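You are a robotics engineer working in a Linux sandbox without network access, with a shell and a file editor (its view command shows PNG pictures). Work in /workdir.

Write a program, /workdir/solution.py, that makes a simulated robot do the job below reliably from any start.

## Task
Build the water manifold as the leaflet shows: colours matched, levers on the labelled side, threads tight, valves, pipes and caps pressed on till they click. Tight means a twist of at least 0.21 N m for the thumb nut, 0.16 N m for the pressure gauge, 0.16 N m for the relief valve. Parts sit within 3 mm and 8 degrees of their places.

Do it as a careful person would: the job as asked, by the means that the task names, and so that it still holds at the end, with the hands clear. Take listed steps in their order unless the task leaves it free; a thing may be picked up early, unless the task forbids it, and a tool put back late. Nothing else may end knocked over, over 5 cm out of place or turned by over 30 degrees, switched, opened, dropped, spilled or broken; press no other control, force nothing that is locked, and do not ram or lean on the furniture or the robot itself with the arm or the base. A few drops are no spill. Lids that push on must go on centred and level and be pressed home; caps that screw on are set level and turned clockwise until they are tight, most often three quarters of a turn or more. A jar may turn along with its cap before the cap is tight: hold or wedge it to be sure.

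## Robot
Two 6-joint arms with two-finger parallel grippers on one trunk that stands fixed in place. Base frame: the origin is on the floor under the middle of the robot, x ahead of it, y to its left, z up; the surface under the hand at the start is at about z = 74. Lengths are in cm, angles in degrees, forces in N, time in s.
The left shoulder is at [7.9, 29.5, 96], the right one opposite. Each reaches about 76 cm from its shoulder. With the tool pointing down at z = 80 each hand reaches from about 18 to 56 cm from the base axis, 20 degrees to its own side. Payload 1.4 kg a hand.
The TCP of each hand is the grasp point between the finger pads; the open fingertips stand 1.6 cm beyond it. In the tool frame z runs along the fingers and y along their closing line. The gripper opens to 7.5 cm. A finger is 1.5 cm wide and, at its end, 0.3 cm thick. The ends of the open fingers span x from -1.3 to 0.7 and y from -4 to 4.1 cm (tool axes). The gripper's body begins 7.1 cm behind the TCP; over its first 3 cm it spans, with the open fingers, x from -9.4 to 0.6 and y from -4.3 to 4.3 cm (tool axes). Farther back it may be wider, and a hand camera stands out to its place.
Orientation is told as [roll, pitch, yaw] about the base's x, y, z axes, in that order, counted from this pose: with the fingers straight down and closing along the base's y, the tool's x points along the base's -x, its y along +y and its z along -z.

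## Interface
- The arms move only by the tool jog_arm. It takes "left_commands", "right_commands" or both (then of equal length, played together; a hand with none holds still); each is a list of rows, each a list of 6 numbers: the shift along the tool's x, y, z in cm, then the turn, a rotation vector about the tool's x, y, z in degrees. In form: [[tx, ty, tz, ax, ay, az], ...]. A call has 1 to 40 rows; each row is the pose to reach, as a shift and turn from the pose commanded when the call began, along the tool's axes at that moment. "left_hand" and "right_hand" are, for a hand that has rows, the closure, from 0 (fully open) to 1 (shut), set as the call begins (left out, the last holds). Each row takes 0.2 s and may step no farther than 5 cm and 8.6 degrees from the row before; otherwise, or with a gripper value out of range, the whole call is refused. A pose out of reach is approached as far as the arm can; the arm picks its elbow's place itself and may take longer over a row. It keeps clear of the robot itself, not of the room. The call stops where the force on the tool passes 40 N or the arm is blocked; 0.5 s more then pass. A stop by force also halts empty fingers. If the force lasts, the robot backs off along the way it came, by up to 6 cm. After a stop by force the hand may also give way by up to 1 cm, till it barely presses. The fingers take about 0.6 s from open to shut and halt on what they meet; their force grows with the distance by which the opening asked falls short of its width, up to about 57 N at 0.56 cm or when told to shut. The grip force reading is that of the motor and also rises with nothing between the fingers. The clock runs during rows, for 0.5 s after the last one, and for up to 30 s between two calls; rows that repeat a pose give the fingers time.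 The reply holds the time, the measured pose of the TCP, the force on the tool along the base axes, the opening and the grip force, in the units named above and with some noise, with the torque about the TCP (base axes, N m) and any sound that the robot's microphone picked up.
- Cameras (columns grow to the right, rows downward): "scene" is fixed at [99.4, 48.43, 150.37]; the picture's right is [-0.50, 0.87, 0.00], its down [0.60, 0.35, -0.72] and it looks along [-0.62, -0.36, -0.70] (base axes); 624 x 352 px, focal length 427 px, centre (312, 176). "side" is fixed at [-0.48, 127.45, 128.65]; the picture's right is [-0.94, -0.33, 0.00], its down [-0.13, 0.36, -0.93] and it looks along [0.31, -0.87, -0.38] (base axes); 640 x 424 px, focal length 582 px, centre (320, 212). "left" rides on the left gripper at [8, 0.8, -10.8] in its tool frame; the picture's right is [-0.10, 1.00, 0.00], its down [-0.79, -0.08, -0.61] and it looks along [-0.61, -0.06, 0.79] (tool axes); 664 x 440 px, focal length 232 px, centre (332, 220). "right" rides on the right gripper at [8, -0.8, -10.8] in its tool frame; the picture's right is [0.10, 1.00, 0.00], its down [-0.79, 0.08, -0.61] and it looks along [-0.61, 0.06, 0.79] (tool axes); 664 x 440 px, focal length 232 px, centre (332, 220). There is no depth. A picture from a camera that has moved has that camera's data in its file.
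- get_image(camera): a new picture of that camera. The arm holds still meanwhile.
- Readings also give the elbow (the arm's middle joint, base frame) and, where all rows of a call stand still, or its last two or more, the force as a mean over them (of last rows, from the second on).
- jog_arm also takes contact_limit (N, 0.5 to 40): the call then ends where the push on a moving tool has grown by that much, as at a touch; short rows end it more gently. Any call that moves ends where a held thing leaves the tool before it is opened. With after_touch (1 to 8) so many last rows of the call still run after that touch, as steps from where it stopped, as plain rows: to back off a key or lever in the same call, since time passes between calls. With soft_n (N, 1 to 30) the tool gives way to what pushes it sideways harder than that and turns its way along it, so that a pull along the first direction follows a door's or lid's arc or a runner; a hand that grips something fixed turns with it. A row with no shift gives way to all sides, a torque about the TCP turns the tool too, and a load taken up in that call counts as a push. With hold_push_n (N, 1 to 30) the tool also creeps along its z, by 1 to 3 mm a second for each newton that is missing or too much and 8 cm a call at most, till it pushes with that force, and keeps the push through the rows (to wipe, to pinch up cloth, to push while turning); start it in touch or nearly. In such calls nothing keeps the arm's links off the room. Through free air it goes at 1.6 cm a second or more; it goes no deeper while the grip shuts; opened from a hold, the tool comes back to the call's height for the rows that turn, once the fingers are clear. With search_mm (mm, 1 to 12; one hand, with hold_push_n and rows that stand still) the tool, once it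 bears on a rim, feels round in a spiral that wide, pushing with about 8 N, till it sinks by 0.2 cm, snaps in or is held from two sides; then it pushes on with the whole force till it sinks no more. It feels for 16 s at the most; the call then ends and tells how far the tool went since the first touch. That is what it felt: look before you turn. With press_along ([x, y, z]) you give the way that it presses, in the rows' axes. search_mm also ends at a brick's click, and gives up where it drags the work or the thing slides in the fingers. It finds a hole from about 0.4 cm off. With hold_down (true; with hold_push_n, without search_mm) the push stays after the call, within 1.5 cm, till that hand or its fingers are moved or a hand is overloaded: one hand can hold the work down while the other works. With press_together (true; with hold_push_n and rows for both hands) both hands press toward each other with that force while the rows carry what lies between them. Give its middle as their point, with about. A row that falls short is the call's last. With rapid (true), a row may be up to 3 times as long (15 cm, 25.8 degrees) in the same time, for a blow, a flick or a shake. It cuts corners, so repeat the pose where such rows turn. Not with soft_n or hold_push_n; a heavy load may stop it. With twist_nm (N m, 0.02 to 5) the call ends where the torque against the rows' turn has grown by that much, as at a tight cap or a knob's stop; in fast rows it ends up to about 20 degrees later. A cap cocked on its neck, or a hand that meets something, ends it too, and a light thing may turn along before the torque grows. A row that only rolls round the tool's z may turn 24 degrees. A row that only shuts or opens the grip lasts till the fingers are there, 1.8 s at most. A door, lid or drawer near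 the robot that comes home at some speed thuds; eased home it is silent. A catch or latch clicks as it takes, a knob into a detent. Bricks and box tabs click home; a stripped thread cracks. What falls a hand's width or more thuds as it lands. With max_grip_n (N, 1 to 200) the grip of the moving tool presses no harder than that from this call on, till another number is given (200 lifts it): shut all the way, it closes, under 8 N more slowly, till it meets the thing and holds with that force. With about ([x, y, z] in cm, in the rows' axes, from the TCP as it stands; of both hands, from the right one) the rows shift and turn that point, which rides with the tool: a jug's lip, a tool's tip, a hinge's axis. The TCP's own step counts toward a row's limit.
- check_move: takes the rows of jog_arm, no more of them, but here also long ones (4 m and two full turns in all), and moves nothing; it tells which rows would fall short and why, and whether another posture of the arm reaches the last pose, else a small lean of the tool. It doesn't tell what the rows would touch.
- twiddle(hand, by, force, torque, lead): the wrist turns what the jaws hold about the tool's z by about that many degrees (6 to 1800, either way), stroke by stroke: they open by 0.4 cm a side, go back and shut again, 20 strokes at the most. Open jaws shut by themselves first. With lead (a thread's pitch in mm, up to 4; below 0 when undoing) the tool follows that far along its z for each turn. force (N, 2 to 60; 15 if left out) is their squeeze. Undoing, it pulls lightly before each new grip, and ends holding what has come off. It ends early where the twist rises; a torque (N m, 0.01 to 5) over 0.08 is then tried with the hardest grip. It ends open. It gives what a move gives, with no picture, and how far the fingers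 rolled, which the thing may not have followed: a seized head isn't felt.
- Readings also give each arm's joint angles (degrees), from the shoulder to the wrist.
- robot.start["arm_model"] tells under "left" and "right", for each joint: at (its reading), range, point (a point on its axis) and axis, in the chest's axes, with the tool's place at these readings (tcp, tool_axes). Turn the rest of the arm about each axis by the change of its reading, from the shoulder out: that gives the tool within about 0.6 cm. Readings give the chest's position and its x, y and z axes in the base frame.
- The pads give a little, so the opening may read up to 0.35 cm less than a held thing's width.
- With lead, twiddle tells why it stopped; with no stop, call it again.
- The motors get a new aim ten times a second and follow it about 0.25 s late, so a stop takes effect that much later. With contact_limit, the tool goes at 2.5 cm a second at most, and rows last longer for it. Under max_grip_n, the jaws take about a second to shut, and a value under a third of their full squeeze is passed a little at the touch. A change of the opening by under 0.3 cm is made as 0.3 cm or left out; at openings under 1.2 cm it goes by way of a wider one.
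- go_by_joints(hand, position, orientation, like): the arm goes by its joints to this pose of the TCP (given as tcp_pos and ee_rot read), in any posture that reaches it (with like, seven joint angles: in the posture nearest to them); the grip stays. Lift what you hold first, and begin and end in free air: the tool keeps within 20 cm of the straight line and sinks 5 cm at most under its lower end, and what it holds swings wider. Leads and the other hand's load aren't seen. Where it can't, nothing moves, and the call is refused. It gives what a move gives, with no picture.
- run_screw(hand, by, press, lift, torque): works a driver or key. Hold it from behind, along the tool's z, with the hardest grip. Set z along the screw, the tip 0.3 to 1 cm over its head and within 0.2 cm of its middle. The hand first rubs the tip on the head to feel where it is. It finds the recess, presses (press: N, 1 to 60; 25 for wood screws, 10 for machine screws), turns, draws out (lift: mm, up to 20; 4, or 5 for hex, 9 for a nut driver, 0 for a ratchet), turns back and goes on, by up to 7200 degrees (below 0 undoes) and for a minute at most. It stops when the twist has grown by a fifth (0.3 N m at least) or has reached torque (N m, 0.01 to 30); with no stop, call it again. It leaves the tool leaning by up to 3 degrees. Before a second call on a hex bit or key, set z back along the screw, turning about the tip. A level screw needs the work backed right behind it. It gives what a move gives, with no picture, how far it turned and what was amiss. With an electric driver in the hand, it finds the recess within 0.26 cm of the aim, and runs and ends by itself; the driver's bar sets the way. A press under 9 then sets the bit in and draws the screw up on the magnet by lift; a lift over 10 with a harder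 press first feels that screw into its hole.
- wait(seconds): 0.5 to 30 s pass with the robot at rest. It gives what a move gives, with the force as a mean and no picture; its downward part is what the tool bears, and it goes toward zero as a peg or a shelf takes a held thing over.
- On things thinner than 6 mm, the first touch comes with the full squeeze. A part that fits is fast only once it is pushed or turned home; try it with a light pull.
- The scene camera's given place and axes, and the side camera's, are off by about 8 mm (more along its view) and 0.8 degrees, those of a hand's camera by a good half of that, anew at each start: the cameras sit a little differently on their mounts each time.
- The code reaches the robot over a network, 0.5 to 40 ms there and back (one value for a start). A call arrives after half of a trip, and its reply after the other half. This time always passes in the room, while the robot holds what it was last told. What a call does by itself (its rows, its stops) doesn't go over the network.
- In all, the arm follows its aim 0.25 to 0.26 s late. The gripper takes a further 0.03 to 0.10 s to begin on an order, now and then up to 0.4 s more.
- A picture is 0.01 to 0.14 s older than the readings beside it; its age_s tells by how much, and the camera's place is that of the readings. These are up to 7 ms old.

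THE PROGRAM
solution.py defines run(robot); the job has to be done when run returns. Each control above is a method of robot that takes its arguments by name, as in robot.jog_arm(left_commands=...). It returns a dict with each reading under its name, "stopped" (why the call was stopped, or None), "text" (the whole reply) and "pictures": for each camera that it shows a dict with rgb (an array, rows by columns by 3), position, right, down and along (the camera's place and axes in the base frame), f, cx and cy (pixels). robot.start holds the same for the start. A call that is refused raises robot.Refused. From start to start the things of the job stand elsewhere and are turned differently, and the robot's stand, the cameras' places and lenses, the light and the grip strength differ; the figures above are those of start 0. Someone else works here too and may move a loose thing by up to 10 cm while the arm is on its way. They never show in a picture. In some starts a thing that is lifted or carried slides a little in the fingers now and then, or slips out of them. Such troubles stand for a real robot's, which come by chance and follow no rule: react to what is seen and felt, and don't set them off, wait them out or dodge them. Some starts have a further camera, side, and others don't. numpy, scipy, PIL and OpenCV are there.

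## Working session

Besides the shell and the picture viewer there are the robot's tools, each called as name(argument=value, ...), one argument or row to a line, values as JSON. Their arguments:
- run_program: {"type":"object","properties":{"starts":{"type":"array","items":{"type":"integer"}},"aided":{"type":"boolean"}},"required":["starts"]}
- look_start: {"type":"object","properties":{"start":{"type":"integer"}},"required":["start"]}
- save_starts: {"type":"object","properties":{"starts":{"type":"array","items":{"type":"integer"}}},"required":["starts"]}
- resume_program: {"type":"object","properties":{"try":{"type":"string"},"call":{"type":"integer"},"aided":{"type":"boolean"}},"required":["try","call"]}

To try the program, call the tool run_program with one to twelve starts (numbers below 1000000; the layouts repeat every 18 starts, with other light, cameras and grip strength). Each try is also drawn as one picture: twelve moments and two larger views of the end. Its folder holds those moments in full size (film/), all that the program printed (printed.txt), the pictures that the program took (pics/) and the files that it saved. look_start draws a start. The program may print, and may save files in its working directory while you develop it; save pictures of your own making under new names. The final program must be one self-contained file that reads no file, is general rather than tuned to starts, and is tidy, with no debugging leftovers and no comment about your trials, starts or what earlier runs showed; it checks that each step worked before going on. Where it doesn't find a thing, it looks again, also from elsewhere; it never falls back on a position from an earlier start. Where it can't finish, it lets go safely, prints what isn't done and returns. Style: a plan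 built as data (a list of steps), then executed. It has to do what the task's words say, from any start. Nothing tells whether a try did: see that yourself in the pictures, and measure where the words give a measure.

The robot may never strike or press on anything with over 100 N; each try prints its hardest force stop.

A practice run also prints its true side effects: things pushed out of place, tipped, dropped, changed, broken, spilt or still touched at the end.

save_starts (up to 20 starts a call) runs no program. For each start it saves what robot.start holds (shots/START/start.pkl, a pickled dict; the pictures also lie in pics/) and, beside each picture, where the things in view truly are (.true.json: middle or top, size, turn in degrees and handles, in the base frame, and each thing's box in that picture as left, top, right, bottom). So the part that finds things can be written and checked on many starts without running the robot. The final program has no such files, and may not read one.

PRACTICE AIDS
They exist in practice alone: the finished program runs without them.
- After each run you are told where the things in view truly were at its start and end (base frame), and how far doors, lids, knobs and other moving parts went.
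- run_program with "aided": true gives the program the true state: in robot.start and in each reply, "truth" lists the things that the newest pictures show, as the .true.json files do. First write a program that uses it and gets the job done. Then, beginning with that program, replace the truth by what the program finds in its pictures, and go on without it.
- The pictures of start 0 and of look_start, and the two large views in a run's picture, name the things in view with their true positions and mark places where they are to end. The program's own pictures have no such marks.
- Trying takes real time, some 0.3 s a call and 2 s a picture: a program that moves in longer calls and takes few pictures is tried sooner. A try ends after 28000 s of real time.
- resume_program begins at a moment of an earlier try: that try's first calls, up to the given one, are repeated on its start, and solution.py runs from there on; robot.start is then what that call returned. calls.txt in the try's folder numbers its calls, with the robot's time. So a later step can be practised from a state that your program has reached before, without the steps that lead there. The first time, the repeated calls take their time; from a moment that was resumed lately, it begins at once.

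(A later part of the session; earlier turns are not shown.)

run_program(
  starts=[148,149,150,151,152,153,154,155,156,157,158,159],
)

```text
start 148: the program ran to its end; ended at 2599 s after 1868 calls; force stops 0; side effects: none; picture: runs/037_start148/film.png
truly, at the start (base frame, cm): mounting plate middle [35.5, -1.0, 76.7], turned -90.0 degrees; manifold bar middle [18.4, -1.0, 76.1], turned -91.0 degrees; spacer sleeve middle [20.2, 26.5, 75.5], turned -2.0 degrees; spacer sleeve middle [23.8, 33.7, 75.5], turned 100.0 degrees; thumb nut middle [29.0, 46.8, 74.8], turned -33.0 degrees; thumb nut middle [31.5, 34.2, 75.2], turned 156.0 degrees; blue lever valve middle [49.8, 32.4, 75.0], turned 39.0 degrees; blue pipe middle [38.5, -30.7, 77.8], turned -90.0 degrees; test cap middle [31.0, -25.1, 75.5], turned -90.0 degrees; red lever valve middle [46.5, 42.4, 75.0], turned -7.0 degrees; red pipe middle [28.3, -52.0, 74.9], turned 96.0 degrees; test cap middle [31.0, -30.7, 75.5], turned -90.0 degrees; white lever valve middle [46.5, 23.8, 75.0], turned -160.0 degrees; white pipe middle [38.5, -25.1, 77.8], turned -90.0 degrees; test cap middle [18.0, -40.0, 75.5], turned 147.0 degrees; green lever valve middle [40.3, 31.4, 75.4], turned -138.0 degrees
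truly, at the end (base frame, cm): mounting plate middle [35.7, -1.0, 76.7], turned -89.0 degrees; manifold bar middle [34.4, -1.1, 79.2], turned -89.0 degrees; spacer sleeve middle [35.6, 14.2, 76.0], turned -73.0 degrees; spacer sleeve middle [35.9, -16.2, 76.0], turned -43.0 degrees; thumb nut middle [35.9, -16.2, 78.3], turned -133.0 degrees; thumb nut middle [35.5, 14.2, 78.3], turned 175.0 degrees; blue lever valve middle [35.0, 5.7, 82.4], turned -89.0 degrees; blue pipe middle [35.5, 5.7, 86.9], turned -34.0 degrees; test cap middle [35.5, 5.7, 90.1], turned -83.0 degrees; red lever valve middle [35.0, 1.2, 82.4], turned -90.0 degrees; red pipe middle [35.6, 1.2, 86.9], turned -164.0 degrees; test cap middle [35.6, 1.2, 90.1], turned -9.0 degrees; white lever valve middle [35.1, -3.3, 82.4], turned -89.0 degrees; white pipe middle [35.6, -3.3, 86.9], turned -52.0 degrees; test cap middle [35.6, -3.3, 90.1], turned 170.0 degrees; green lever valve middle [35.1, -7.9, 82.4], turned -89.0 degrees
thumb nut at the inlet end: the thumb nut is not where it was
valve 3: the fingers do not get down to the white lever valve
The manifold is built.

start 149: the program ran to its end; ended at 2913 s after 2089 calls; force stops 0; side effects: none; picture: runs/037_start149/film.png
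truly, at the start (base frame, cm): mounting plate middle [35.5, 9.0, 76.7], turned -90.0 degrees; manifold bar middle [21.0, 7.7, 76.1], turned -95.0 degrees; spacer sleeve middle [24.7, 46.1, 75.5], turned 42.0 degrees; spacer sleeve middle [18.1, 47.4, 75.5], turned -154.0 degrees; thumb nut middle [15.6, 56.9, 74.8], turned -54.0 degrees; thumb nut middle [18.6, 40.2, 75.2], turned -75.0 degrees; blue lever valve middle [40.7, 42.8, 75.4], turned 57.0 degrees; blue pipe middle [38.5, -20.7, 77.8], turned -90.0 degrees; test cap middle [33.1, -29.6, 75.5], turned 39.0 degrees; red lever valve middle [46.5, 53.3, 75.0], turned 2.0 degrees; red pipe middle [29.2, -39.7, 74.9], turned 45.0 degrees; test cap middle [31.0, -20.7, 75.5], turned -90.0 degrees; white lever valve middle [47.1, 39.2, 75.0], turned -73.0 degrees; white pipe middle [38.5, -15.1, 77.8], turned -90.0 degrees; test cap middle [24.1, -21.3, 75.5], turned -11.0 degrees; green lever valve middle [34.9, 46.4, 75.4], turned 9.0 degrees
truly, at the end (base frame, cm): mounting plate middle [35.5, 9.0, 76.7], turned -90.0 degrees; manifold bar middle [34.4, 9.1, 79.2], turned -90.0 degrees; spacer sleeve middle [35.6, -6.2, 76.0], turned -77.0 degrees; spacer sleeve middle [35.4, 24.2, 76.0], turned -169.0 degrees; thumb nut middle [35.6, -6.2, 78.3], turned -173.0 degrees; thumb nut middle [35.4, 24.2, 78.3], turned 19.0 degrees; blue lever valve middle [35.0, 15.8, 82.4], turned -89.0 degrees; blue pipe middle [35.5, 15.8, 86.9], turned -149.0 degrees; test cap middle [35.6, 6.8, 90.1], turned 113.0 degrees; red lever valve middle [35.0, 11.3, 82.4], turned -89.0 degrees; red pipe middle [35.6, 11.3, 86.9], turned -162.0 degrees; test cap middle [35.5, 15.8, 90.1], turned -104.0 degrees; white lever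 valve middle [35.0, 6.8, 82.4], turned -91.0 degrees; white pipe middle [35.6, 6.8, 86.9], turned -76.0 degrees; test cap middle [35.6, 11.3, 90.1], turned 79.0 degrees; green lever valve middle [35.0, 2.3, 82.4], turned -89.0 degrees
spacer at the far end: no hand can get at the spacer sleeve
pipe 1: the blue pipe does not find its way in
pipe 1: the blue pipe is not where it was
The manifold is built.

start 150: the program ran to its end; ended at 2520 s after 1828 calls; force stops 1, the hardest at 40 N; side effects: none; picture: runs/037_start150/film.png
truly, at the start (base frame, cm): mounting plate middle [45.5, 14.0, 76.7], turned -90.0 degrees; manifold bar middle [31.5, 13.2, 76.1], turned -89.0 degrees; spacer sleeve middle [40.2, 62.9, 75.1], turned -25.0 degrees; spacer sleeve middle [39.4, 47.9, 75.5], turned 24.0 degrees; thumb nut middle [32.1, 62.8, 74.8], turned 7.0 degrees; thumb nut middle [39.0, 40.5, 75.2], turned -90.0 degrees; blue lever valve middle [47.5, 43.7, 76.9], turned -90.0 degrees; blue pipe middle [48.5, -15.7, 77.8], turned -90.0 degrees; test cap middle [28.3, -18.8, 75.5], turned 64.0 degrees; red lever valve middle [44.0, 55.7, 75.4], turned -68.0 degrees; red pipe middle [55.9, -30.6, 74.9], turned -22.0 degrees; test cap middle [33.6, -14.7, 75.5], turned 93.0 degrees; white lever valve middle [47.5, 38.1, 76.9], turned -90.0 degrees; white pipe middle [52.1, -23.7, 75.3], turned -176.0 degrees; test cap middle [30.0, -24.9, 75.5], turned 118.0 degrees; green lever valve middle [56.9, 46.0, 75.0], turned -26.0 degrees
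truly, at the end (base frame, cm): mounting plate middle [45.7, 14.0, 76.7], turned -90.0 degrees; manifold bar middle [44.4, 14.1, 79.2], turned -90.0 degrees; spacer sleeve middle [45.9, -1.2, 76.0], turned -100.0 degrees; spacer sleeve middle [45.7, 29.2, 76.0], turned -7.0 degrees; thumb nut middle [45.9, -1.2, 78.3], turned -109.0 degrees; thumb nut middle [45.6, 29.2, 78.3], turned -65.0 degrees; blue lever valve middle [45.0, 20.8, 82.4], turned -88.0 degrees; blue pipe middle [45.6, 20.8, 86.9], turned -20.0 degrees; test cap middle [45.6, 16.4, 90.1], turned 125.0 degrees; red lever valve middle [45.1, 16.3, 82.4], turned -89.0 degrees; red pipe middle [45.6, 16.4, 86.9], turned -105.0 degrees; test cap middle [45.6, 20.8, 90.1], turned 139.0 degrees; white lever valve middle [45.1, 11.8, 82.4], turned -88.0 degrees; white pipe middle [45.7, 11.8, 86.9], turned -26.0 degrees; test cap middle [45.7, 11.8, 90.1], turned 150.0 degrees; green lever valve middle [45.2, 7.3, 82.4], turned -89.0 degrees
relief valve: the relief valve slipped out of the left hand
valve 2: the left arm was stopped: a row fell short
pipe 4: the right arm was stopped: stopped in row 3 (right hand): the force on the tool passed its limit at 40 N (the readings are from after the stop); the commanded pose is now the measured one
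The manifold is built.

start 151: the program ran to its end; ended at 2860 s after 2032 calls; force stops 0; side effects: none; picture: runs/037_start151/film.png
truly, at the start (base frame, cm): mounting plate middle [50.5, 14.0, 76.7], turned -90.0 degrees; manifold bar middle [33.7, 15.5, 76.1], turned -86.0 degrees; spacer sleeve middle [37.6, 50.8, 75.5], turned -40.0 degrees; spacer sleeve middle [34.4, 45.9, 75.5], turned -159.0 degrees; thumb nut middle [44.7, 56.0, 75.2], turned 164.0 degrees; thumb nut middle [44.0, 47.5, 75.2], turned -125.0 degrees; blue lever valve middle [52.5, 43.7, 76.9], turned -90.0 degrees; blue pipe middle [53.5, -15.7, 77.8], turned -90.0 degrees; test cap middle [46.0, -10.1, 75.5], turned -90.0 degrees; red lever valve middle [55.5, 55.7, 75.4], turned 139.0 degrees; red pipe middle [58.9, -36.3, 74.9], turned 169.0 degrees; test cap middle [37.2, -8.2, 75.5], turned -6.0 degrees; white lever valve middle [63.5, 43.0, 75.0], turned 117.0 degrees; white pipe middle [53.5, -10.1, 77.8], turned -90.0 degrees; test cap middle [46.0, -21.3, 75.5], turned -90.0 degrees; green lever valve middle [61.6, 54.1, 75.0], turned 89.0 degrees
truly, at the end (base frame, cm): mounting plate middle [50.5, 14.0, 76.7], turned -90.0 degrees; manifold bar middle [49.2, 14.1, 79.2], turned -90.0 degrees; spacer sleeve middle [50.5, -1.3, 76.0], turned -179.0 degrees; spacer sleeve middle [50.6, 29.1, 76.0], turned 167.0 degrees; thumb nut middle [50.4, -1.2, 78.3], turned 146.0 degrees; thumb nut middle [50.5, 29.2, 78.3], turned -116.0 degrees; blue lever valve middle [49.9, 20.8, 82.4], turned -88.0 degrees; blue pipe middle [50.4, 20.8, 86.9], turned -39.0 degrees; test cap middle [50.4, 20.8, 90.1], turned -16.0 degrees; red lever valve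 middle [49.8, 16.3, 82.4], turned -89.0 degrees; red pipe middle [50.4, 16.3, 86.9], turned -14.0 degrees; test cap middle [50.4, 16.3, 90.1], turned 69.0 degrees; white lever valve middle [49.8, 11.8, 82.4], turned -90.0 degrees; white pipe middle [50.4, 11.8, 86.9], turned -46.0 degrees; test cap middle [50.4, 11.8, 90.1], turned -15.0 degrees; green lever valve middle [49.8, 7.3, 82.4], turned -90.0 degrees
thumb nut at the far end: the thumb nut slipped out of the left hand
valve 3: the white lever valve looks different from near
valve 3: the white lever valve looks different from near
valve 3: the white lever valve had to be pushed into the open first
valve 4: the green lever valve slipped out of the left hand
The manifold is built.

start 152: the program ran to its end; ended at 2239 s after 1567 calls; force stops 0; side effects: none; picture: runs/037_start152/film.png
truly, at the start (base frame, cm): mounting plate middle [40.5, -1.0, 76.7], turned -90.0 degrees; manifold bar middle [26.1, -1.9, 76.1], turned -87.0 degrees; spacer sleeve middle [29.9, 46.0, 75.1], turned 109.0 degrees; spacer sleeve middle [22.7, 29.4, 75.5], turned -40.0 degrees; thumb nut middle [24.8, 34.9, 75.2], turned 68.0 degrees; thumb nut middle [24.1, 47.9, 74.8], turned -158.0 degrees; blue lever valve middle [48.0, 32.2, 76.9], turned 100.0 degrees; blue pipe middle [43.5, -30.7, 77.8], turned -90.0 degrees; test cap middle [36.0, -25.1, 75.5], turned -90.0 degrees; red lever valve middle [39.6, 40.4, 75.4], turned 44.0 degrees; red pipe middle [28.9, -49.8, 74.9], turned -124.0 degrees; test cap middle [36.0, -30.7, 75.5], turned -90.0 degrees; white lever valve middle [42.5, 23.1, 76.9], turned -90.0 degrees; white pipe middle [54.6, -39.1, 74.9], turned -125.0 degrees; test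 cap middle [36.0, -36.3, 75.5], turned -90.0 degrees; green lever valve middle [39.6, 34.0, 75.4], turned 148.0 degrees
truly, at the end (base frame, cm): mounting plate middle [40.4, -1.0, 76.7], turned -90.0 degrees; manifold bar middle [39.2, -1.1, 79.2], turned -90.0 degrees; spacer sleeve middle [40.5, -16.3, 76.0], turned -41.0 degrees; spacer sleeve middle [40.4, 14.2, 76.0], turned -117.0 degrees; thumb nut middle [40.3, 14.2, 78.3], turned 81.0 degrees; thumb nut middle [40.5, -16.2, 78.3], turned -119.0 degrees; blue lever valve middle [39.8, 5.6, 82.4], turned -89.0 degrees; blue pipe middle [40.3, 5.6, 86.9], turned -76.0 degrees; test cap middle [40.3, 5.6, 90.1], turned -47.0 degrees; red lever valve middle [39.8, 1.1, 82.4], turned -89.0 degrees; red pipe middle [40.3, 1.1, 86.9], turned -155.0 degrees; test cap middle [40.3, 1.1, 90.1], turned -46.0 degrees; white lever valve middle [39.8, -3.4, 82.4], turned -89.0 degrees; white pipe middle [40.4, -3.4, 86.9], turned -179.0 degrees; test cap middle [40.4, -3.4, 90.1], turned -45.0 degrees; green lever valve middle [39.8, -7.8, 82.4], turned -91.0 degrees
The manifold is built.

start 153: the program ran to its end; ended at 2425 s after 1742 calls; force stops 0; side effects: none; picture: runs/037_start153/film.png
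truly, at the start (base frame, cm): mounting plate middle [35.5, -6.0, 76.7], turned -90.0 degrees; manifold bar middle [19.6, -6.5, 76.1], turned -88.0 degrees; spacer sleeve middle [19.2, 29.8, 75.5], turned 138.0 degrees; spacer sleeve middle [21.5, 20.5, 75.5], turned -90.0 degrees; thumb nut middle [26.8, 34.5, 75.2], turned 131.0 degrees; thumb nut middle [26.9, 27.6, 75.2], turned 153.0 degrees; blue lever valve middle [40.2, 37.3, 76.9], turned 115.0 degrees; blue pipe middle [38.5, -35.7, 77.8], turned -90.0 degrees; test cap middle [31.0, -30.1, 75.5], turned -90.0 degrees; red lever valve middle [46.1, 30.4, 75.0], turned -174.0 degrees; red pipe middle [33.3, -47.0, 75.3], turned -114.0 degrees; test cap middle [47.5, -44.2, 75.1], turned 162.0 degrees; white lever valve middle [37.5, 18.1, 76.9], turned -90.0 degrees; white pipe middle [38.5, -30.1, 77.8], turned -90.0 degrees; test cap middle [31.0, -41.3, 75.5], turned -90.0 degrees; green lever valve middle [32.6, 29.1, 75.4], turned 105.0 degrees
truly, at the end (base frame, cm): mounting plate middle [35.5, -6.0, 76.7], turned -89.0 degrees; manifold bar middle [34.3, -6.0, 79.2], turned -89.0 degrees; spacer sleeve middle [35.7, -21.2, 76.0], turned 121.0 degrees; spacer sleeve middle [35.4, 9.2, 76.0], turned -30.0 degrees; thumb nut middle [35.6, -21.2, 78.3], turned -36.0 degrees; thumb nut middle [35.3, 9.2, 78.3], turned 154.0 degrees; blue lever valve middle [34.9, 0.7, 82.4], turned -89.0 degrees; blue pipe middle [35.4, 0.7, 86.9], turned -24.0 degrees; test cap middle [35.4, 0.7, 90.1], turned -90.0 degrees; red lever valve middle [34.9, -3.8, 82.4], turned -88.0 degrees; red pipe middle [35.4, -3.8, 86.9], turned -12.0 degrees; test cap middle [35.5, -8.3, 90.1], turned -138.0 degrees; white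 lever valve middle [35.0, -8.3, 82.4], turned -90.0 degrees; white pipe middle [35.5, -8.3, 86.9], turned -45.0 degrees; test cap middle [35.4, -3.8, 90.1], turned -15.0 degrees; green lever valve middle [35.0, -12.8, 82.4], turned -88.0 degrees
spacer at the far end: the spacer sleeve is not where it was
The manifold is built.

start 154: the program ran to its end; ended at 2526 s after 1797 calls; force stops 0; side effects: none; picture: runs/037_start154/film.png
truly, at the start (base frame, cm): mounting plate middle [35.5, -6.0, 76.7], turned -90.0 degrees; manifold bar middle [21.1, -6.6, 76.1], turned -89.0 degrees; spacer sleeve middle [22.2, 36.6, 75.5], turned -179.0 degrees; spacer sleeve middle [26.4, 28.5, 75.5], turned -12.0 degrees; thumb nut middle [31.9, 43.1, 74.8], turned -75.0 degrees; thumb nut middle [21.0, 42.6, 74.8], turned 87.0 degrees; blue lever valve middle [46.8, 23.7, 75.0], turned -7.0 degrees; blue pipe middle [38.5, -35.7, 77.8], turned -90.0 degrees; test cap middle [31.0, -30.1, 75.5], turned -90.0 degrees; red lever valve middle [41.6, 34.4, 75.4], turned -12.0 degrees; red pipe middle [37.0, -55.5, 74.9], turned -52.0 degrees; test cap middle [19.2, -29.2, 75.5], turned 30.0 degrees; white lever valve middle [37.5, 18.1, 76.9], turned -90.0 degrees; white pipe middle [38.5, -30.1, 77.8], turned -90.0 degrees; test cap middle [20.2, -44.6, 75.5], turned -11.0 degrees; green lever valve middle [33.6, 30.6, 75.4], turned 97.0 degrees
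truly, at the end (base frame, cm): mounting plate middle [35.4, -6.0, 76.7], turned -91.0 degrees; manifold bar middle [34.2, -6.1, 79.2], turned -90.0 degrees; spacer sleeve middle [35.3, -21.2, 76.0], turned 44.0 degrees; spacer sleeve middle [35.6, 9.2, 76.0], turned 0.0 degrees; thumb nut middle [35.6, 9.2, 78.3], turned 165.0 degrees; thumb nut middle [35.3, -21.2, 78.3], turned 161.0 degrees; blue lever valve middle [34.9, 0.7, 82.4], turned -90.0 degrees; blue pipe middle [35.5, 0.7, 86.9], turned -10.0 degrees; test cap middle [35.5, 0.7, 90.1], turned -77.0 degrees; red lever valve middle [34.9, -3.8, 82.4], turned -91.0 degrees; red pipe middle [35.4, -3.8, 86.9], turned 164.0 degrees; test cap middle [35.4, -3.8, 90.1], turned 104.0 degrees; white lever valve middle [34.9, -8.3, 82.4], turned -90.0 degrees; white pipe middle [35.4, -8.3, 86.9], turned -30.0 degrees; test cap middle [35.4, -8.3, 90.1], turned 63.0 degrees; green lever valve middle [34.8, -12.8, 82.4], turned -91.0 degrees
thumb nut at the far end: the left arm was stopped: a row fell short
relief valve: the relief valve is not where it was
valve 2: the right arm was stopped: a row fell short
The manifold is built.

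start 155: the program ran to its end; ended at 2845 s after 2058 calls; force stops 0; side effects: none; picture: runs/037_start155/film.png
truly, at the start (base frame, cm): mounting plate middle [50.5, 4.0, 76.7], turned -90.0 degrees; manifold bar middle [36.1, 3.4, 76.1], turned -91.0 degrees; spacer sleeve middle [36.3, 46.8, 75.5], turned 93.0 degrees; spacer sleeve middle [31.6, 52.1, 75.1], turned -19.0 degrees; thumb nut middle [34.3, 36.7, 75.2], turned -156.0 degrees; thumb nut middle [40.0, 53.2, 74.8], turned 59.0 degrees; blue lever valve middle [48.5, 45.7, 75.4], turned -112.0 degrees; blue pipe middle [61.5, -34.2, 74.9], turned 13.0 degrees; test cap middle [46.0, -20.1, 75.5], turned -90.0 degrees; red lever valve middle [62.0, 31.5, 75.0], turned -19.0 degrees; red pipe middle [40.0, -39.1, 75.3], turned -85.0 degrees; test cap middle [34.4, -28.9, 75.5], turned -4.0 degrees; white lever valve middle [52.5, 28.1, 76.9], turned -90.0 degrees; white pipe middle [53.5, -20.1, 77.8], turned -90.0 degrees; test cap middle [56.0, -36.0, 75.5], turned 128.0 degrees; green lever valve middle [56.7, 41.5, 75.5], turned -9.0 degrees
truly, at the end (base frame, cm): mounting plate middle [50.4, 4.0, 76.7], turned -90.0 degrees; manifold bar middle [49.1, 4.0, 79.2], turned -90.0 degrees; spacer sleeve middle [50.4, 19.2, 76.0], turned -11.0 degrees; spacer sleeve middle [50.5, -11.3, 76.0], turned -126.0 degrees; thumb nut middle [50.3, 19.2, 78.3], turned -74.0 degrees; thumb nut middle [50.5, -11.2, 78.3], turned 24.0 degrees; blue lever valve middle [49.7, 10.8, 82.4], turned -91.0 degrees; blue pipe middle [50.3, 10.8, 86.9], turned -90.0 degrees; test cap middle [50.3, 10.8, 90.1], turned 0.0 degrees; red lever valve middle [49.8, 6.3, 82.4], turned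 -90.0 degrees; red pipe middle [50.3, 6.3, 86.9], turned -121.0 degrees; test cap middle [50.4, 6.3, 90.1], turned 72.0 degrees; white lever valve middle [49.8, 1.8, 82.4], turned -89.0 degrees; white pipe middle [50.3, 1.8, 86.9], turned -99.0 degrees; test cap middle [50.3, 1.8, 90.1], turned 146.0 degrees; green lever valve middle [49.8, -2.7, 82.4], turned -90.0 degrees
valve 1: the fingers do not get down to the blue lever valve
valve 1: the fingers do not get down to the blue lever valve
valve 1: the blue lever valve had to be pushed into the open first
cap 1: the test cap is not where it was
The manifold is built.

start 156: the program ran to its end; ended at 2258 s after 1681 calls; force stops 0; side effects: none; picture: runs/037_start156/film.png
truly, at the start (base frame, cm): mounting plate middle [40.5, 9.0, 76.7], turned -90.0 degrees; manifold bar middle [26.0, 8.9, 76.1], turned -91.0 degrees; spacer sleeve middle [26.9, 44.3, 75.5], turned -164.0 degrees; spacer sleeve middle [32.9, 42.0, 75.5], turned 178.0 degrees; thumb nut middle [24.7, 34.0, 75.2], turned 126.0 degrees; thumb nut middle [34.0, 35.5, 75.2], turned -90.0 degrees; blue lever valve middle [42.5, 38.7, 76.9], turned -90.0 degrees; blue pipe middle [43.5, -20.7, 77.8], turned -90.0 degrees; test cap middle [36.0, -15.1, 75.5], turned -90.0 degrees; red lever valve middle [42.6, 41.9, 75.6], turned 90.0 degrees; red pipe middle [42.5, -34.3, 75.3], turned 98.0 degrees; test cap middle [34.3, -30.7, 75.5], turned -101.0 degrees; white lever valve middle [42.5, 33.1, 76.9], turned -90.0 degrees; white pipe middle [43.5, -15.1, 77.8], turned -90.0 degrees; test cap middle [36.0, -26.3, 75.5], turned -90.0 degrees; green lever valve middle [52.1, 37.4, 75.0], turned -9.0 degrees
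truly, at the end (base frame, cm): mounting plate middle [40.5, 9.0, 76.7], turned -90.0 degrees; manifold bar middle [39.3, 9.1, 79.2], turned -90.0 degrees; spacer sleeve middle [40.5, -6.2, 76.0], turned 74.0 degrees; spacer sleeve middle [40.5, 24.2, 76.0], turned 161.0 degrees; thumb nut middle [40.6, -6.2, 78.3], turned -26.0 degrees; thumb nut middle [40.5, 24.2, 78.3], turned -71.0 degrees; blue lever valve middle [40.0, 15.9, 82.4], turned -89.0 degrees; blue pipe middle [40.6, 15.9, 86.9], turned -42.0 degrees; test cap middle [40.5, 15.9, 90.1], turned -60.0 degrees; red lever valve middle [40.0, 11.4, 82.4], turned -89.0 degrees; red pipe middle [40.5, 11.4, 86.9], turned 150.0 degrees; test cap middle [40.5, 6.9, 90.1], turned -28.0 degrees; white lever valve middle [40.0, 6.9, 82.4], turned -90.0 degrees; white pipe middle [40.5, 6.9, 86.9], turned -139.0 degrees; test cap middle [40.5, 11.4, 90.1], turned -15.0 degrees; green lever valve middle [40.0, 2.4, 82.4], turned -90.0 degrees
The manifold is built.

start 157: the program ran to its end; ended at 2648 s after 1956 calls; force stops 4, the hardest at 40 N; side effects: none; picture: runs/037_start157/film.png
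truly, at the start (base frame, cm): mounting plate middle [45.5, -1.0, 76.7], turned -90.0 degrees; manifold bar middle [28.4, -1.8, 76.1], turned -83.0 degrees; spacer sleeve middle [41.1, 37.4, 75.5], turned -134.0 degrees; spacer sleeve middle [33.5, 33.3, 75.5], turned -91.0 degrees; thumb nut middle [38.9, 47.7, 74.8], turned -107.0 degrees; thumb nut middle [39.0, 25.5, 75.2], turned -90.0 degrees; blue lever valve middle [56.3, 41.6, 75.0], turned -3.0 degrees; blue pipe middle [48.5, -30.7, 77.8], turned -90.0 degrees; test cap middle [41.0, -25.1, 75.5], turned -90.0 degrees; red lever valve middle [45.7, 35.0, 75.5], turned -1.0 degrees; red pipe middle [50.9, -47.4, 74.9], turned -87.0 degrees; test cap middle [31.9, -25.8, 75.5], turned 7.0 degrees; white lever valve middle [47.5, 23.1, 76.9], turned -90.0 degrees; white pipe middle [48.5, -25.1, 77.8], turned -90.0 degrees; test cap middle [41.0, -36.3, 75.5], turned -90.0 degrees; green lever valve middle [56.7, 31.1, 75.0], turned -3.0 degrees
truly, at the end (base frame, cm): mounting plate middle [45.4, -1.0, 76.7], turned -91.0 degrees; manifold bar middle [44.2, -1.1, 79.2], turned -91.0 degrees; spacer sleeve middle [45.1, -16.3, 76.0], turned 146.0 degrees; spacer sleeve middle [45.7, 14.2, 76.0], turned -123.0 degrees; thumb nut middle [45.1, -16.2, 78.3], turned 50.0 degrees; thumb nut middle [45.7, 14.1, 78.3], turned -48.0 degrees; blue lever valve middle [45.0, 5.6, 82.4], turned -92.0 degrees; blue pipe middle [45.6, 5.6, 86.9], turned -20.0 degrees; test cap middle [45.5, 1.1, 90.1], turned -52.0 degrees; red lever valve middle [44.9, 1.1, 82.4], turned -90.0 degrees; red pipe middle [45.5, 1.1, 86.9], turned -29.0 degrees; test cap middle [45.6, 5.6, 90.1], turned 17.0 degrees; white lever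 valve middle [44.8, -3.4, 82.4], turned -91.0 degrees; white pipe middle [45.4, -3.4, 86.9], turned -64.0 degrees; test cap middle [45.4, -3.4, 90.1], turned -49.0 degrees; green lever valve middle [44.7, -7.9, 82.4], turned -92.0 degrees
bar: the left arm was stopped: stopped in row 1 (left hand): the force on the tool passed its limit at 40 N (the readings are from after the stop); the commanded pose is now the measured one
while clearing the hands: the left arm finds no free way
pipe 1: the right arm was stopped: stopped in row 3 (right hand): the force on the tool passed its limit at 40 N (the readings are from after the stop); the commanded pose is now the measured one
cap 1: the test cap is not where it was
The manifold is built.

start 158: the program ran to its end; ended at 2612 s after 1930 calls; force stops 1, the hardest at 40 N; side effects: none; picture: runs/037_start158/film.png
truly, at the start (base frame, cm): mounting plate middle [45.5, 4.0, 76.7], turned -90.0 degrees; manifold bar middle [32.0, 4.0, 76.1], turned -90.0 degrees; spacer sleeve middle [28.9, 35.6, 75.5], turned -137.0 degrees; spacer sleeve middle [29.3, 47.1, 75.5], turned 168.0 degrees; thumb nut middle [35.9, 40.1, 75.2], turned 53.0 degrees; thumb nut middle [37.3, 52.5, 74.8], turned 111.0 degrees; blue lever valve middle [49.3, 47.2, 76.9], turned -173.0 degrees; blue pipe middle [48.5, -25.7, 77.8], turned -90.0 degrees; test cap middle [41.0, -20.1, 75.5], turned -90.0 degrees; red lever valve middle [43.8, 46.1, 75.6], turned 29.0 degrees; red pipe middle [53.5, -44.6, 74.9], turned -47.0 degrees; test cap middle [28.3, -20.0, 75.5], turned -156.0 degrees; white lever valve middle [47.5, 28.1, 76.9], turned -90.0 degrees; white pipe middle [48.5, -20.1, 77.8], turned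 -90.0 degrees; test cap middle [34.7, -18.0, 75.5], turned -154.0 degrees; green lever valve middle [51.1, 36.9, 75.4], turned -83.0 degrees
truly, at the end (base frame, cm): mounting plate middle [45.6, 4.0, 76.7], turned -90.0 degrees; manifold bar middle [44.3, 4.1, 79.2], turned -90.0 degrees; spacer sleeve middle [45.6, 19.2, 76.0], turned 179.0 degrees; spacer sleeve middle [45.6, -11.2, 76.0], turned 19.0 degrees; thumb nut middle [45.5, 19.2, 78.3], turned 128.0 degrees; thumb nut middle [45.6, -11.2, 78.3], turned 68.0 degrees; blue lever valve middle [44.9, 10.8, 82.4], turned -89.0 degrees; blue pipe middle [45.5, 10.8, 86.9], turned -29.0 degrees; test cap middle [45.5, 6.3, 90.1], turned -28.0 degrees; red lever valve middle [45.0, 6.3, 82.4], turned -90.0 degrees; red pipe middle [45.5, 6.3, 86.9], turned -107.0 degrees; test cap middle [45.6, 1.8, 90.1], turned -81.0 degrees; white lever valve middle [45.0, 1.8, 82.4], turned -90.0 degrees; white pipe middle [45.6, 1.8, 86.9], turned -103.0 degrees; test cap middle [45.5, 10.8, 90.1], turned -32.0 degrees; green lever valve middle [45.0, -2.7, 82.4], turned -91.0 degrees
valve 2: the red lever valve looks different from near
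valve 2: the red lever valve is not where it was
valve 2: the red lever valve had to be pushed into the open first
pipe 3: the right arm was stopped: stopped in row 3 (right hand): the force on the tool passed its limit at 40 N (the readings are from after the stop); the commanded pose is now the measured one
The manifold is built.

start 159: the program ran to its end; ended at 1866 s after 1315 calls; force stops 0; side effects: none; picture: runs/037_start159/film.png
truly, at the start (base frame, cm): mounting plate middle [45.5, -1.0, 76.7], turned -90.0 degrees; manifold bar middle [28.4, -1.8, 76.1], turned -82.0 degrees; spacer sleeve middle [28.3, 32.3, 75.5], turned -47.0 degrees; spacer sleeve middle [29.6, 25.1, 75.5], turned 94.0 degrees; thumb nut middle [29.2, 41.5, 75.2], turned 101.0 degrees; thumb nut middle [35.2, 45.5, 74.8], turned 128.0 degrees; blue lever valve middle [44.5, 34.8, 75.4], turned 129.0 degrees; blue pipe middle [55.8, -38.4, 74.9], turned -6.0 degrees; test cap middle [41.0, -25.1, 75.5], turned -90.0 degrees; red lever valve middle [56.8, 39.7, 75.0], turned -18.0 degrees; red pipe middle [36.5, -50.5, 74.9], turned 91.0 degrees; test cap middle [35.1, -30.0, 75.5], turned -7.0 degrees; white lever valve middle [58.8, 32.5, 75.0], turned -94.0 degrees; white pipe middle [48.5, -25.1, 77.8], turned -90.0 degrees; test cap middle [40.4, -40.8, 75.5], turned 92.0 degrees; green lever valve middle [44.4, 42.8, 76.9], turned 160.0 degrees
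truly, at the end (base frame, cm): mounting plate middle [45.6, -1.0, 76.7], turned -90.0 degrees; manifold bar middle [37.8, -1.0, 76.1], turned -91.0 degrees; spacer sleeve middle [45.7, -16.2, 76.0], turned -80.0 degrees; spacer sleeve middle [45.7, 14.2, 76.0], turned 108.0 degrees; thumb nut middle [45.6, 14.2, 78.3], turned -20.0 degrees; thumb nut middle [45.7, -16.2, 78.3], turned 21.0 degrees; blue lever valve middle [44.5, 34.8, 75.5], turned 129.0 degrees; blue pipe middle [55.8, -38.4, 74.9], turned -6.0 degrees; test cap middle [41.0, -25.1, 75.5], turned -90.0 degrees; red lever valve middle [56.8, 39.7, 75.0], turned -18.0 degrees; red pipe middle [36.5, -50.5, 74.9], turned 91.0 degrees; test cap middle [35.1, -30.0, 75.5], turned -7.0 degrees; white lever valve middle [58.8, 32.5, 75.0], turned -94.0 degrees; white pipe middle [48.5, -25.1, 77.8], turned -90.0 degrees; test cap middle [40.4, -40.8, 75.5], turned 92.0 degrees; green lever valve middle [44.4, 42.8, 76.9], turned 160.0 degrees
spacer at the inlet end: the spacer sleeve is not where it was
thumb nut at the far end: the mounting plate is not to be seen
pressure gauge: the mounting plate is not to be seen
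pressure gauge: the mounting plate is not to be seen
pressure gauge: the mounting plate is not to be seen
pressure gauge: the mounting plate is not to be seen
pressure gauge: the mounting plate is not to be seen
pressure gauge: the mounting plate is not to be seen
pressure gauge: the mounting plate is not to be seen
pressure gauge: the mounting plate is not to be seen
pressure gauge: the mounting plate is not to be seen
pressure gauge: the mounting plate is not to be seen
pressure gauge: the mounting plate is not to be seen
pressure gauge: the mounting plate is not to be seen
Giving up: a step failed again and again
Not done: pressure gauge, relief valve, valve 1, valve 2, valve 3, valve 4, lever check at valve 1, lever check at valve 2, lever check at valve 3, lever check at valve 4, pipe 1, pipe 2, pipe 3, pipe 4, cap 1, cap 2, cap 3, cap 4, last lever check at valve 1, last lever check at valve 2, last lever check at valve 3, last lever check at valve 4
```

```bash
cd /workdir; ls runs/037_start159 | head; ls runs/037_start159/pics | wc -l; head -5 runs/037_start159/calls.txt; cat src/90_job.py
```

```text
calls.txt
film
film.png
pics
printed.txt
solution.py
398
1 1.6 s wait
2 1.6 s get_image
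3 3.2 s wait
4 3.2 s get_image
5 6.2 s jog_arm
# ---------------------------------------------------------------- the job

@dataclass(eq=False)
class Fitting:
    """One part of the leaflet: what goes on what, how far along it and how high over its foot, and how it holds.

    Where the kind is given by colour, the label at the port decides.
    """
    name: str
    kind: object
    base: str
    along: float
    height: float
    joint: Loose
    port: int = None


@dataclass(eq=False)
class LeverCheck:
    """A look at a fitted valve's lever, which is set right if it is off by more than the tolerance."""
    name: str
    valve: Fitting
    tolerance: float


ENDS = [("inlet", 1), ("far", -1)]
SLEEVE_ON_STUD, BAR_ON_STUDS = Loose(rise=4.7, entry=0.6), Bridging(rise=2.5, entry=0.55)
NUT_THREAD = Threaded(rise=2.08, entry=0.6, pitch=0.125, turns=6, twist=0.21, pace=8 * DEG)
STUB_THREAD = Threaded(rise=1.2, entry=0.3, pitch=0.2, turns=3, twist=0.16, pace=5 * DEG)
VALVE_FIT, CAP_FIT = Snapped(rise=1.5, entry=0.35), Snapped(rise=1.35, entry=0.35)
PIPE_FIT = Socketed(rise=1.55, entry=0.5)
VALVE_STEP = [Fitting(f"valve {k + 1}", VALVES, "bar", along, BAR_TOP, VALVE_FIT, k) for k, along in enumerate(PORTS)]

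# The leaflet's steps in their order. The tasks within one step may be done in any order.
PLAN = [
    [Fitting(f"spacer at the {end} end", SPACER, "plate", k * STUD_SPAN, PLATE_TOP, SLEEVE_ON_STUD) for end, k in ENDS],
    [Fitting("bar", BAR, "plate", 0, PLATE_TOP + SPACER.height, BAR_ON_STUDS)],
    [Fitting(f"thumb nut at the {end} end", NUT, "plate", k * STUD_SPAN, PLATE_TOP + SPACER.height + TAB, NUT_THREAD)
     for end, k in ENDS],
    [Fitting("pressure gauge", GAUGE, "bar", STUB_SPAN, BAR_TOP, STUB_THREAD)],
    [Fitting("relief valve", RELIEF, "bar", -STUB_SPAN, BAR_TOP, STUB_THREAD)],
    VALVE_STEP,
    [LeverCheck(f"lever check at {valve.name}", valve, 4 * DEG) for valve in VALVE_STEP],
    [Fitting(f"pipe {k + 1}", PIPES, f"valve {k + 1}", 0, 3.45, PIPE_FIT, k) for k in range(len(PORTS))],
    [Fitting(f"cap {k + 1}", CAP, f"pipe {k + 1}", 0, 5.55, CAP_FIT) for k in range(len(PORTS))],
    [LeverCheck(f"last lever check at {valve.name}", valve, 6 * DEG) for valve in VALVE_STEP],
]
ROUNDS, TRIES = 3, 4
FAULTS = (Trouble, ValueError, IndexError)


class Job:
    """Carries the plan out, and keeps track of what is where."""

    def __init__(self, robot):
        self.scene = Scene()
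        self.arms = [Arm(robot, side, self.scene) for side in ("left", "right")]
        self.random = np.random.default_rng(0)
        self.labels, self.tumbled, self.lost_at = None, False, None
        self.parts, self.done, self.fast, self.shunned = {}, set(), set(), {}

    def use(self, arm):
        """Makes room for one arm."""
        for other in self.arms:
            if other is not arm:
                park(other)
        return arm

    def nearer_arm(self, point):
        return min(self.arms, key=lambda arm: size(apply(arm.calibration.foot, arm.chain.points[0]) - point))

    def prepare(self):
        """Calibrates both arms and finds the parts."""
        for arm in self.arms:
            calibrate(self.use(arm), self.scene)
        place_trunk(self.arms, self.scene)
        for _ in range(2):
            if self.scene.missing():
                self.survey(table_places(self.scene))

    def survey(self, places):
        """Looks over some places of the table: drops the parts that have gone from there and finds the missing ones."""
        scene, shots = self.scene, []
        scene.surveyed = False
        for arm in self.arms:
            own = places[arm.sign * (places[:, 1] - scene.plate[1, 3]) > -3]
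            if len(own) > 0.15 * len(places):
                own = scan(self.use(arm), scene, own, self.random)
                if arm.sign not in scene.trays and (tray := search_tray(own, scene, arm.sign)) is not None:
                    scene.trays[arm.sign] = tray
                shots += own
        if shots and not scene.leaflet_seen and (foot := search_leaflet(shots, scene)) is not None:
            scene.leaflet, scene.leaflet_seen = leaflet_at(foot, 1.2), True
        for part in scene.parts:
            views = [] if part.mounted else best_shots(shots, part.centre, 2)
            if views and size(views[0].origin - part.centre) < 36:
                if part.edges < 0.5 and part.unsure or all(track([view], scene, part, 1.0) is False for view in views):
                    log('  stale', part.kind.name, part.centre)
                    scene.forget(part)
        if shots and scene.missing():
            scene.parts += find_parts(shots, scene, places, self.tumbled)
        scene.surveyed = True
        log_survey(self, shots)

    def loose_part(self, kind, goal, rank=0):
        """The loose part of a kind that is nearest to its goal, or the next by rank. Looks for one if none is known."""
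        scene, places = self.scene, table_places(self.scene)
        for radius in (13, np.inf, np.inf, None):
            parts = [part for part in scene.parts if part.kind is kind and not part.mounted]
            if self.lost_at is None and parts:
                return sorted(parts, key=lambda part: (part.edges < 0.4, size(part.centre - goal[:3, 3])))[rank % len(parts)]
            if radius is None:
                raise Trouble(f"no {kind.name} is to be seen")
            if self.lost_at is not None:
                places, self.lost_at = places[np.linalg.norm((places - self.lost_at)[:, :2], axis=1) < radius], None
            self.survey(places)
            self.tumbled |= kind in scene.missing()
            places = table_places(scene)

    def kind_for(self, fitting):
        if fitting.port is None:
            return fitting.kind
        if self.labels is None:
            bar = self.parts["bar"]
            self.labels = read_labels(self.use(self.nearer_arm(bar.centre)), bar)
        return fitting.kind[self.labels[fitting.port]]

    def place_for(self, fitting):
        """Where a fitting's part is to sit, upright, in the plate's axes."""
        base = np.eye(4) if fitting.base == "plate" else inverse(self.scene.plate) @ self.parts[fitting.base].frame
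        mouth = apply(base, (0, fitting.along, fitting.height + fitting.joint.rise))
        return pose(mouth - Z * fitting.joint.rise, about(Z, heading(base)))

    def fetch(self, fitting, wanted, goal):
        """Takes a part in a grasp that serves at its goal, setting it down and taking it anew as often as needed."""
        shunned = self.shunned.setdefault(fitting.name, [])
        for _ in range(8):
            part = wanted
            try:
                if part.unsure:
                    examine(self.use(self.nearer_arm(part.centre)), part)
                if not part.mounted:
                    self.scene.ground(part)
                carry = plan_carry(self.arms, self.scene, part, goal, fitting.joint, shunned)
                log_carry(fitting, carry.part, carry)
                arm, part = self.use(carry.arm), carry.part
                turned_anew = part.mounted and not part.kind.keyed
                part.frame = pose(part.frame[:3, 3], carry.end[:3, :3]) if turned_anew else carry.start
                shunned.append((arm, 0, part.frame @ carry.grasp.frame))
                reach_down(arm, part, carry.grasp)
            except (Gone, HemmedIn):
                if part.mounted:
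                    find_plate(arm)
                if not part.mounted or len(shunned) > 2 and fitting.name not in self.fast:
                    self.lose(part, part.centre)
                raise
            if carry.shove:
                self.lose(part, part.centre)
                arm.check(arm.shift((carry.end - carry.start)[:3, 3], 0.5))
                raise Trouble(f"the {part.kind.name} had to be pushed into the open first")
            take_hold(arm, part, carry.grasp)
            shunned.pop()
            if not part.mounted:
                lift(arm)
                debug_drop(arm)
            if carry.final:
                shunned.append((arm, 1, carry.end @ carry.grasp.frame))
                return carry
            set_down(arm, carry.end)
        raise Trouble(f"the {wanted.kind.name} does not get nearer to its place")

    def fit(self, fitting, attempt):
        """Fetches a fitting's part, puts it on its mate, makes it fast and checks it."""
        scene, joint = self.scene, fitting.joint
        goal = self.place_for(fitting)
        debug_twist(self, fitting, goal)
        part = self.parts.get(fitting.name) or self.loose_part(self.kind_for(fitting), scene.plate @ goal, attempt // 2)
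        carry = self.fetch(fitting, part, scene.plate @ goal)
        arm, place, fresh = carry.arm, inverse(scene.plate) @ carry.end, not part.mounted
        if fresh:
            part.clicked = False
            descent = self.enter(arm, place, joint)
            part.frame, part.mounted, self.parts[fitting.name] = arm.load, True, part
        else:
            squared = pose(arm.load[:3, 3], carry.end[:3, :3]) @ inverse(arm.hold)
            if not arm.line(squared, twist_nm=0.6)["stopped"] and part.kind.keyed:
                arm.settle(squared, 0.3, 0.3, 4)
            log('  squared', tw(squared, arm.tool), arm.moment, truth(arm))
            descent = Descent(arm, pose([*arm.load[:2, 3], carry.end[2, 3]], carry.end[:3, :3]), joint.rise)
            descent.sink(0.8)
        fast = joint.fasten(arm, descent, fresh)
        let_go(arm)
        self.judge(fitting, part, place, fast, inspect(arm, part, place, fast))

    def judge(self, fitting, part, place, fast, miss):
        """Counts a fitting as done if it felt fast and looks right, or if it has felt fast twice."""
        if miss is None and not (fast and fitting.joint.felt):
            self.lose(part, part.centre)
            raise Trouble(f"the {part.kind.name} is not on its place")
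        right = miss is None or looks_right(miss)
        if not (fast and (right or fitting.name in self.fast) or right and not fitting.joint.felt):
            self.fast |= {fitting.name} if fast else set()
            raise Trouble(f"the {part.kind.name} is not home yet")
        seat = self.scene.plate @ place
        part.frame = seat if miss is None else nudged(seat, miss * [0, 0, 1, 1, 1, 0])
        self.done.add(fitting.name)

    def check_lever(self, check, attempt):
        """Measures a valve's lever, and takes the valve again to turn it if it is off."""
        valve, place = self.parts[check.valve.name], self.place_for(check.valve)
        turn = lever_turn(self.use(self.nearer_arm(valve.centre)), valve, place, check.tolerance)
        valve.frame = pose(valve.frame[:3, 3], about(Z, heading(self.scene.plate @ place) + turn))
        if abs(turn) > min(check.tolerance + attempt * DEG, 7 * DEG):
            self.fast.add(check.valve.name)
            self.fit(check.valve, attempt)
            raise Trouble(f"the {valve.kind.name} had to be turned by {turn / DEG:.0f} degrees")
        self.done.add(check.name)

    def enter(self, arm, place, joint):
        """Brings the held part to its mate and feels it in. A part that will not come up again is in as well."""
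        for again, stride in enumerate((0.085, 0.15, 0.11)):
            descent = Descent(arm, present(arm, place, joint.rise, again > 0), joint.rise)
            descent.approach()
            if descent.feel_in(joint.entry, joint.hop, stride):
                descent.sink(0.8)
                if descent.is_in(joint.lowest, joint.proud):
                    return descent
            arm.check(arm.shift(Z * (joint.rise + 3 - descent.height), 1.0))
            if descent.height < joint.rise + 0.9:
                descent.sink(0.8)
                return descent
        raise Trouble(f"the {arm.held.kind.name} does not find its way in")

    def lose(self, part, near):
        """Notes that a part has to be looked for."""
        self.scene.forget(part)
        self.parts = {name: other for name, other in self.parts.items() if other is not part}
        self.fast &= set(self.parts)
        self.lost_at = near if part.edges > 0.3 else None

    def recover(self):
        """Brings the hands back to being empty and clear, whatever has gone wrong."""
        for arm in self.arms:
            if arm.held and arm.held.mounted:
                let_go(arm)
            elif arm.emptied:
                self.lose(arm.held, arm.tool[:3, 3])
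                arm.held, self.tumbled = None, True
            elif arm.held:
                part = arm.held
                arm.shift(3 * self.scene.way_up(arm.tool), 1.0)
                set_down(arm, plan_stop(self.arms, self.scene, arm))
                part.unsure |= self.tumbled and part.kind.squat
            if arm.gap_at(arm.joints, self.scene.obstacles(), OPEN) < CLEAR or arm.width < 1:
                arm.relax(min(arm.width + 1, OPEN))
                arm.shift(5 * self.scene.way_up(arm.tool), 1.0)

    def do(self, step):
        """Does the tasks of one step; one that keeps failing is tried again after the others."""
        building = isinstance(step[0], Fitting)
        for _, task, attempt in itertools.product(range(ROUNDS if building else 1), step, range(TRIES)):
            if task.name not in self.done:
                try:
                    log_step(self, task)
                    (self.fit if building else self.check_lever)(task, attempt)
                except FAULTS as trouble:
                    print(f"{task.name}: {trouble}")
                    log_trouble(task, trouble)
                    self.tidy_up()
        if building and any(task.name not in self.done for task in step):
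            raise Trouble("a step failed again and again")

    def tidy_up(self):
        for _ in range(3):
            try:
                return self.recover()
            except FAULTS as trouble:
                print(f"while clearing the hands: {trouble}")
                log_trouble(None, trouble)

    def finish(self):
        self.tidy_up()
        for arm in self.arms:
            try:
                park(arm)
            except FAULTS as trouble:
                print(trouble)


def run(robot):
    job = Job(robot)
    try:
        job.prepare()
        for step in PLAN:
            job.do(step)
    except FAULTS as trouble:
        print(f"Giving up: {trouble}")
    job.finish()
    left = [task.name for step in PLAN for task in step if task.name not in job.done]
    print(f"Not done: {', '.join(left)}" if left else "The manifold is built.")
```

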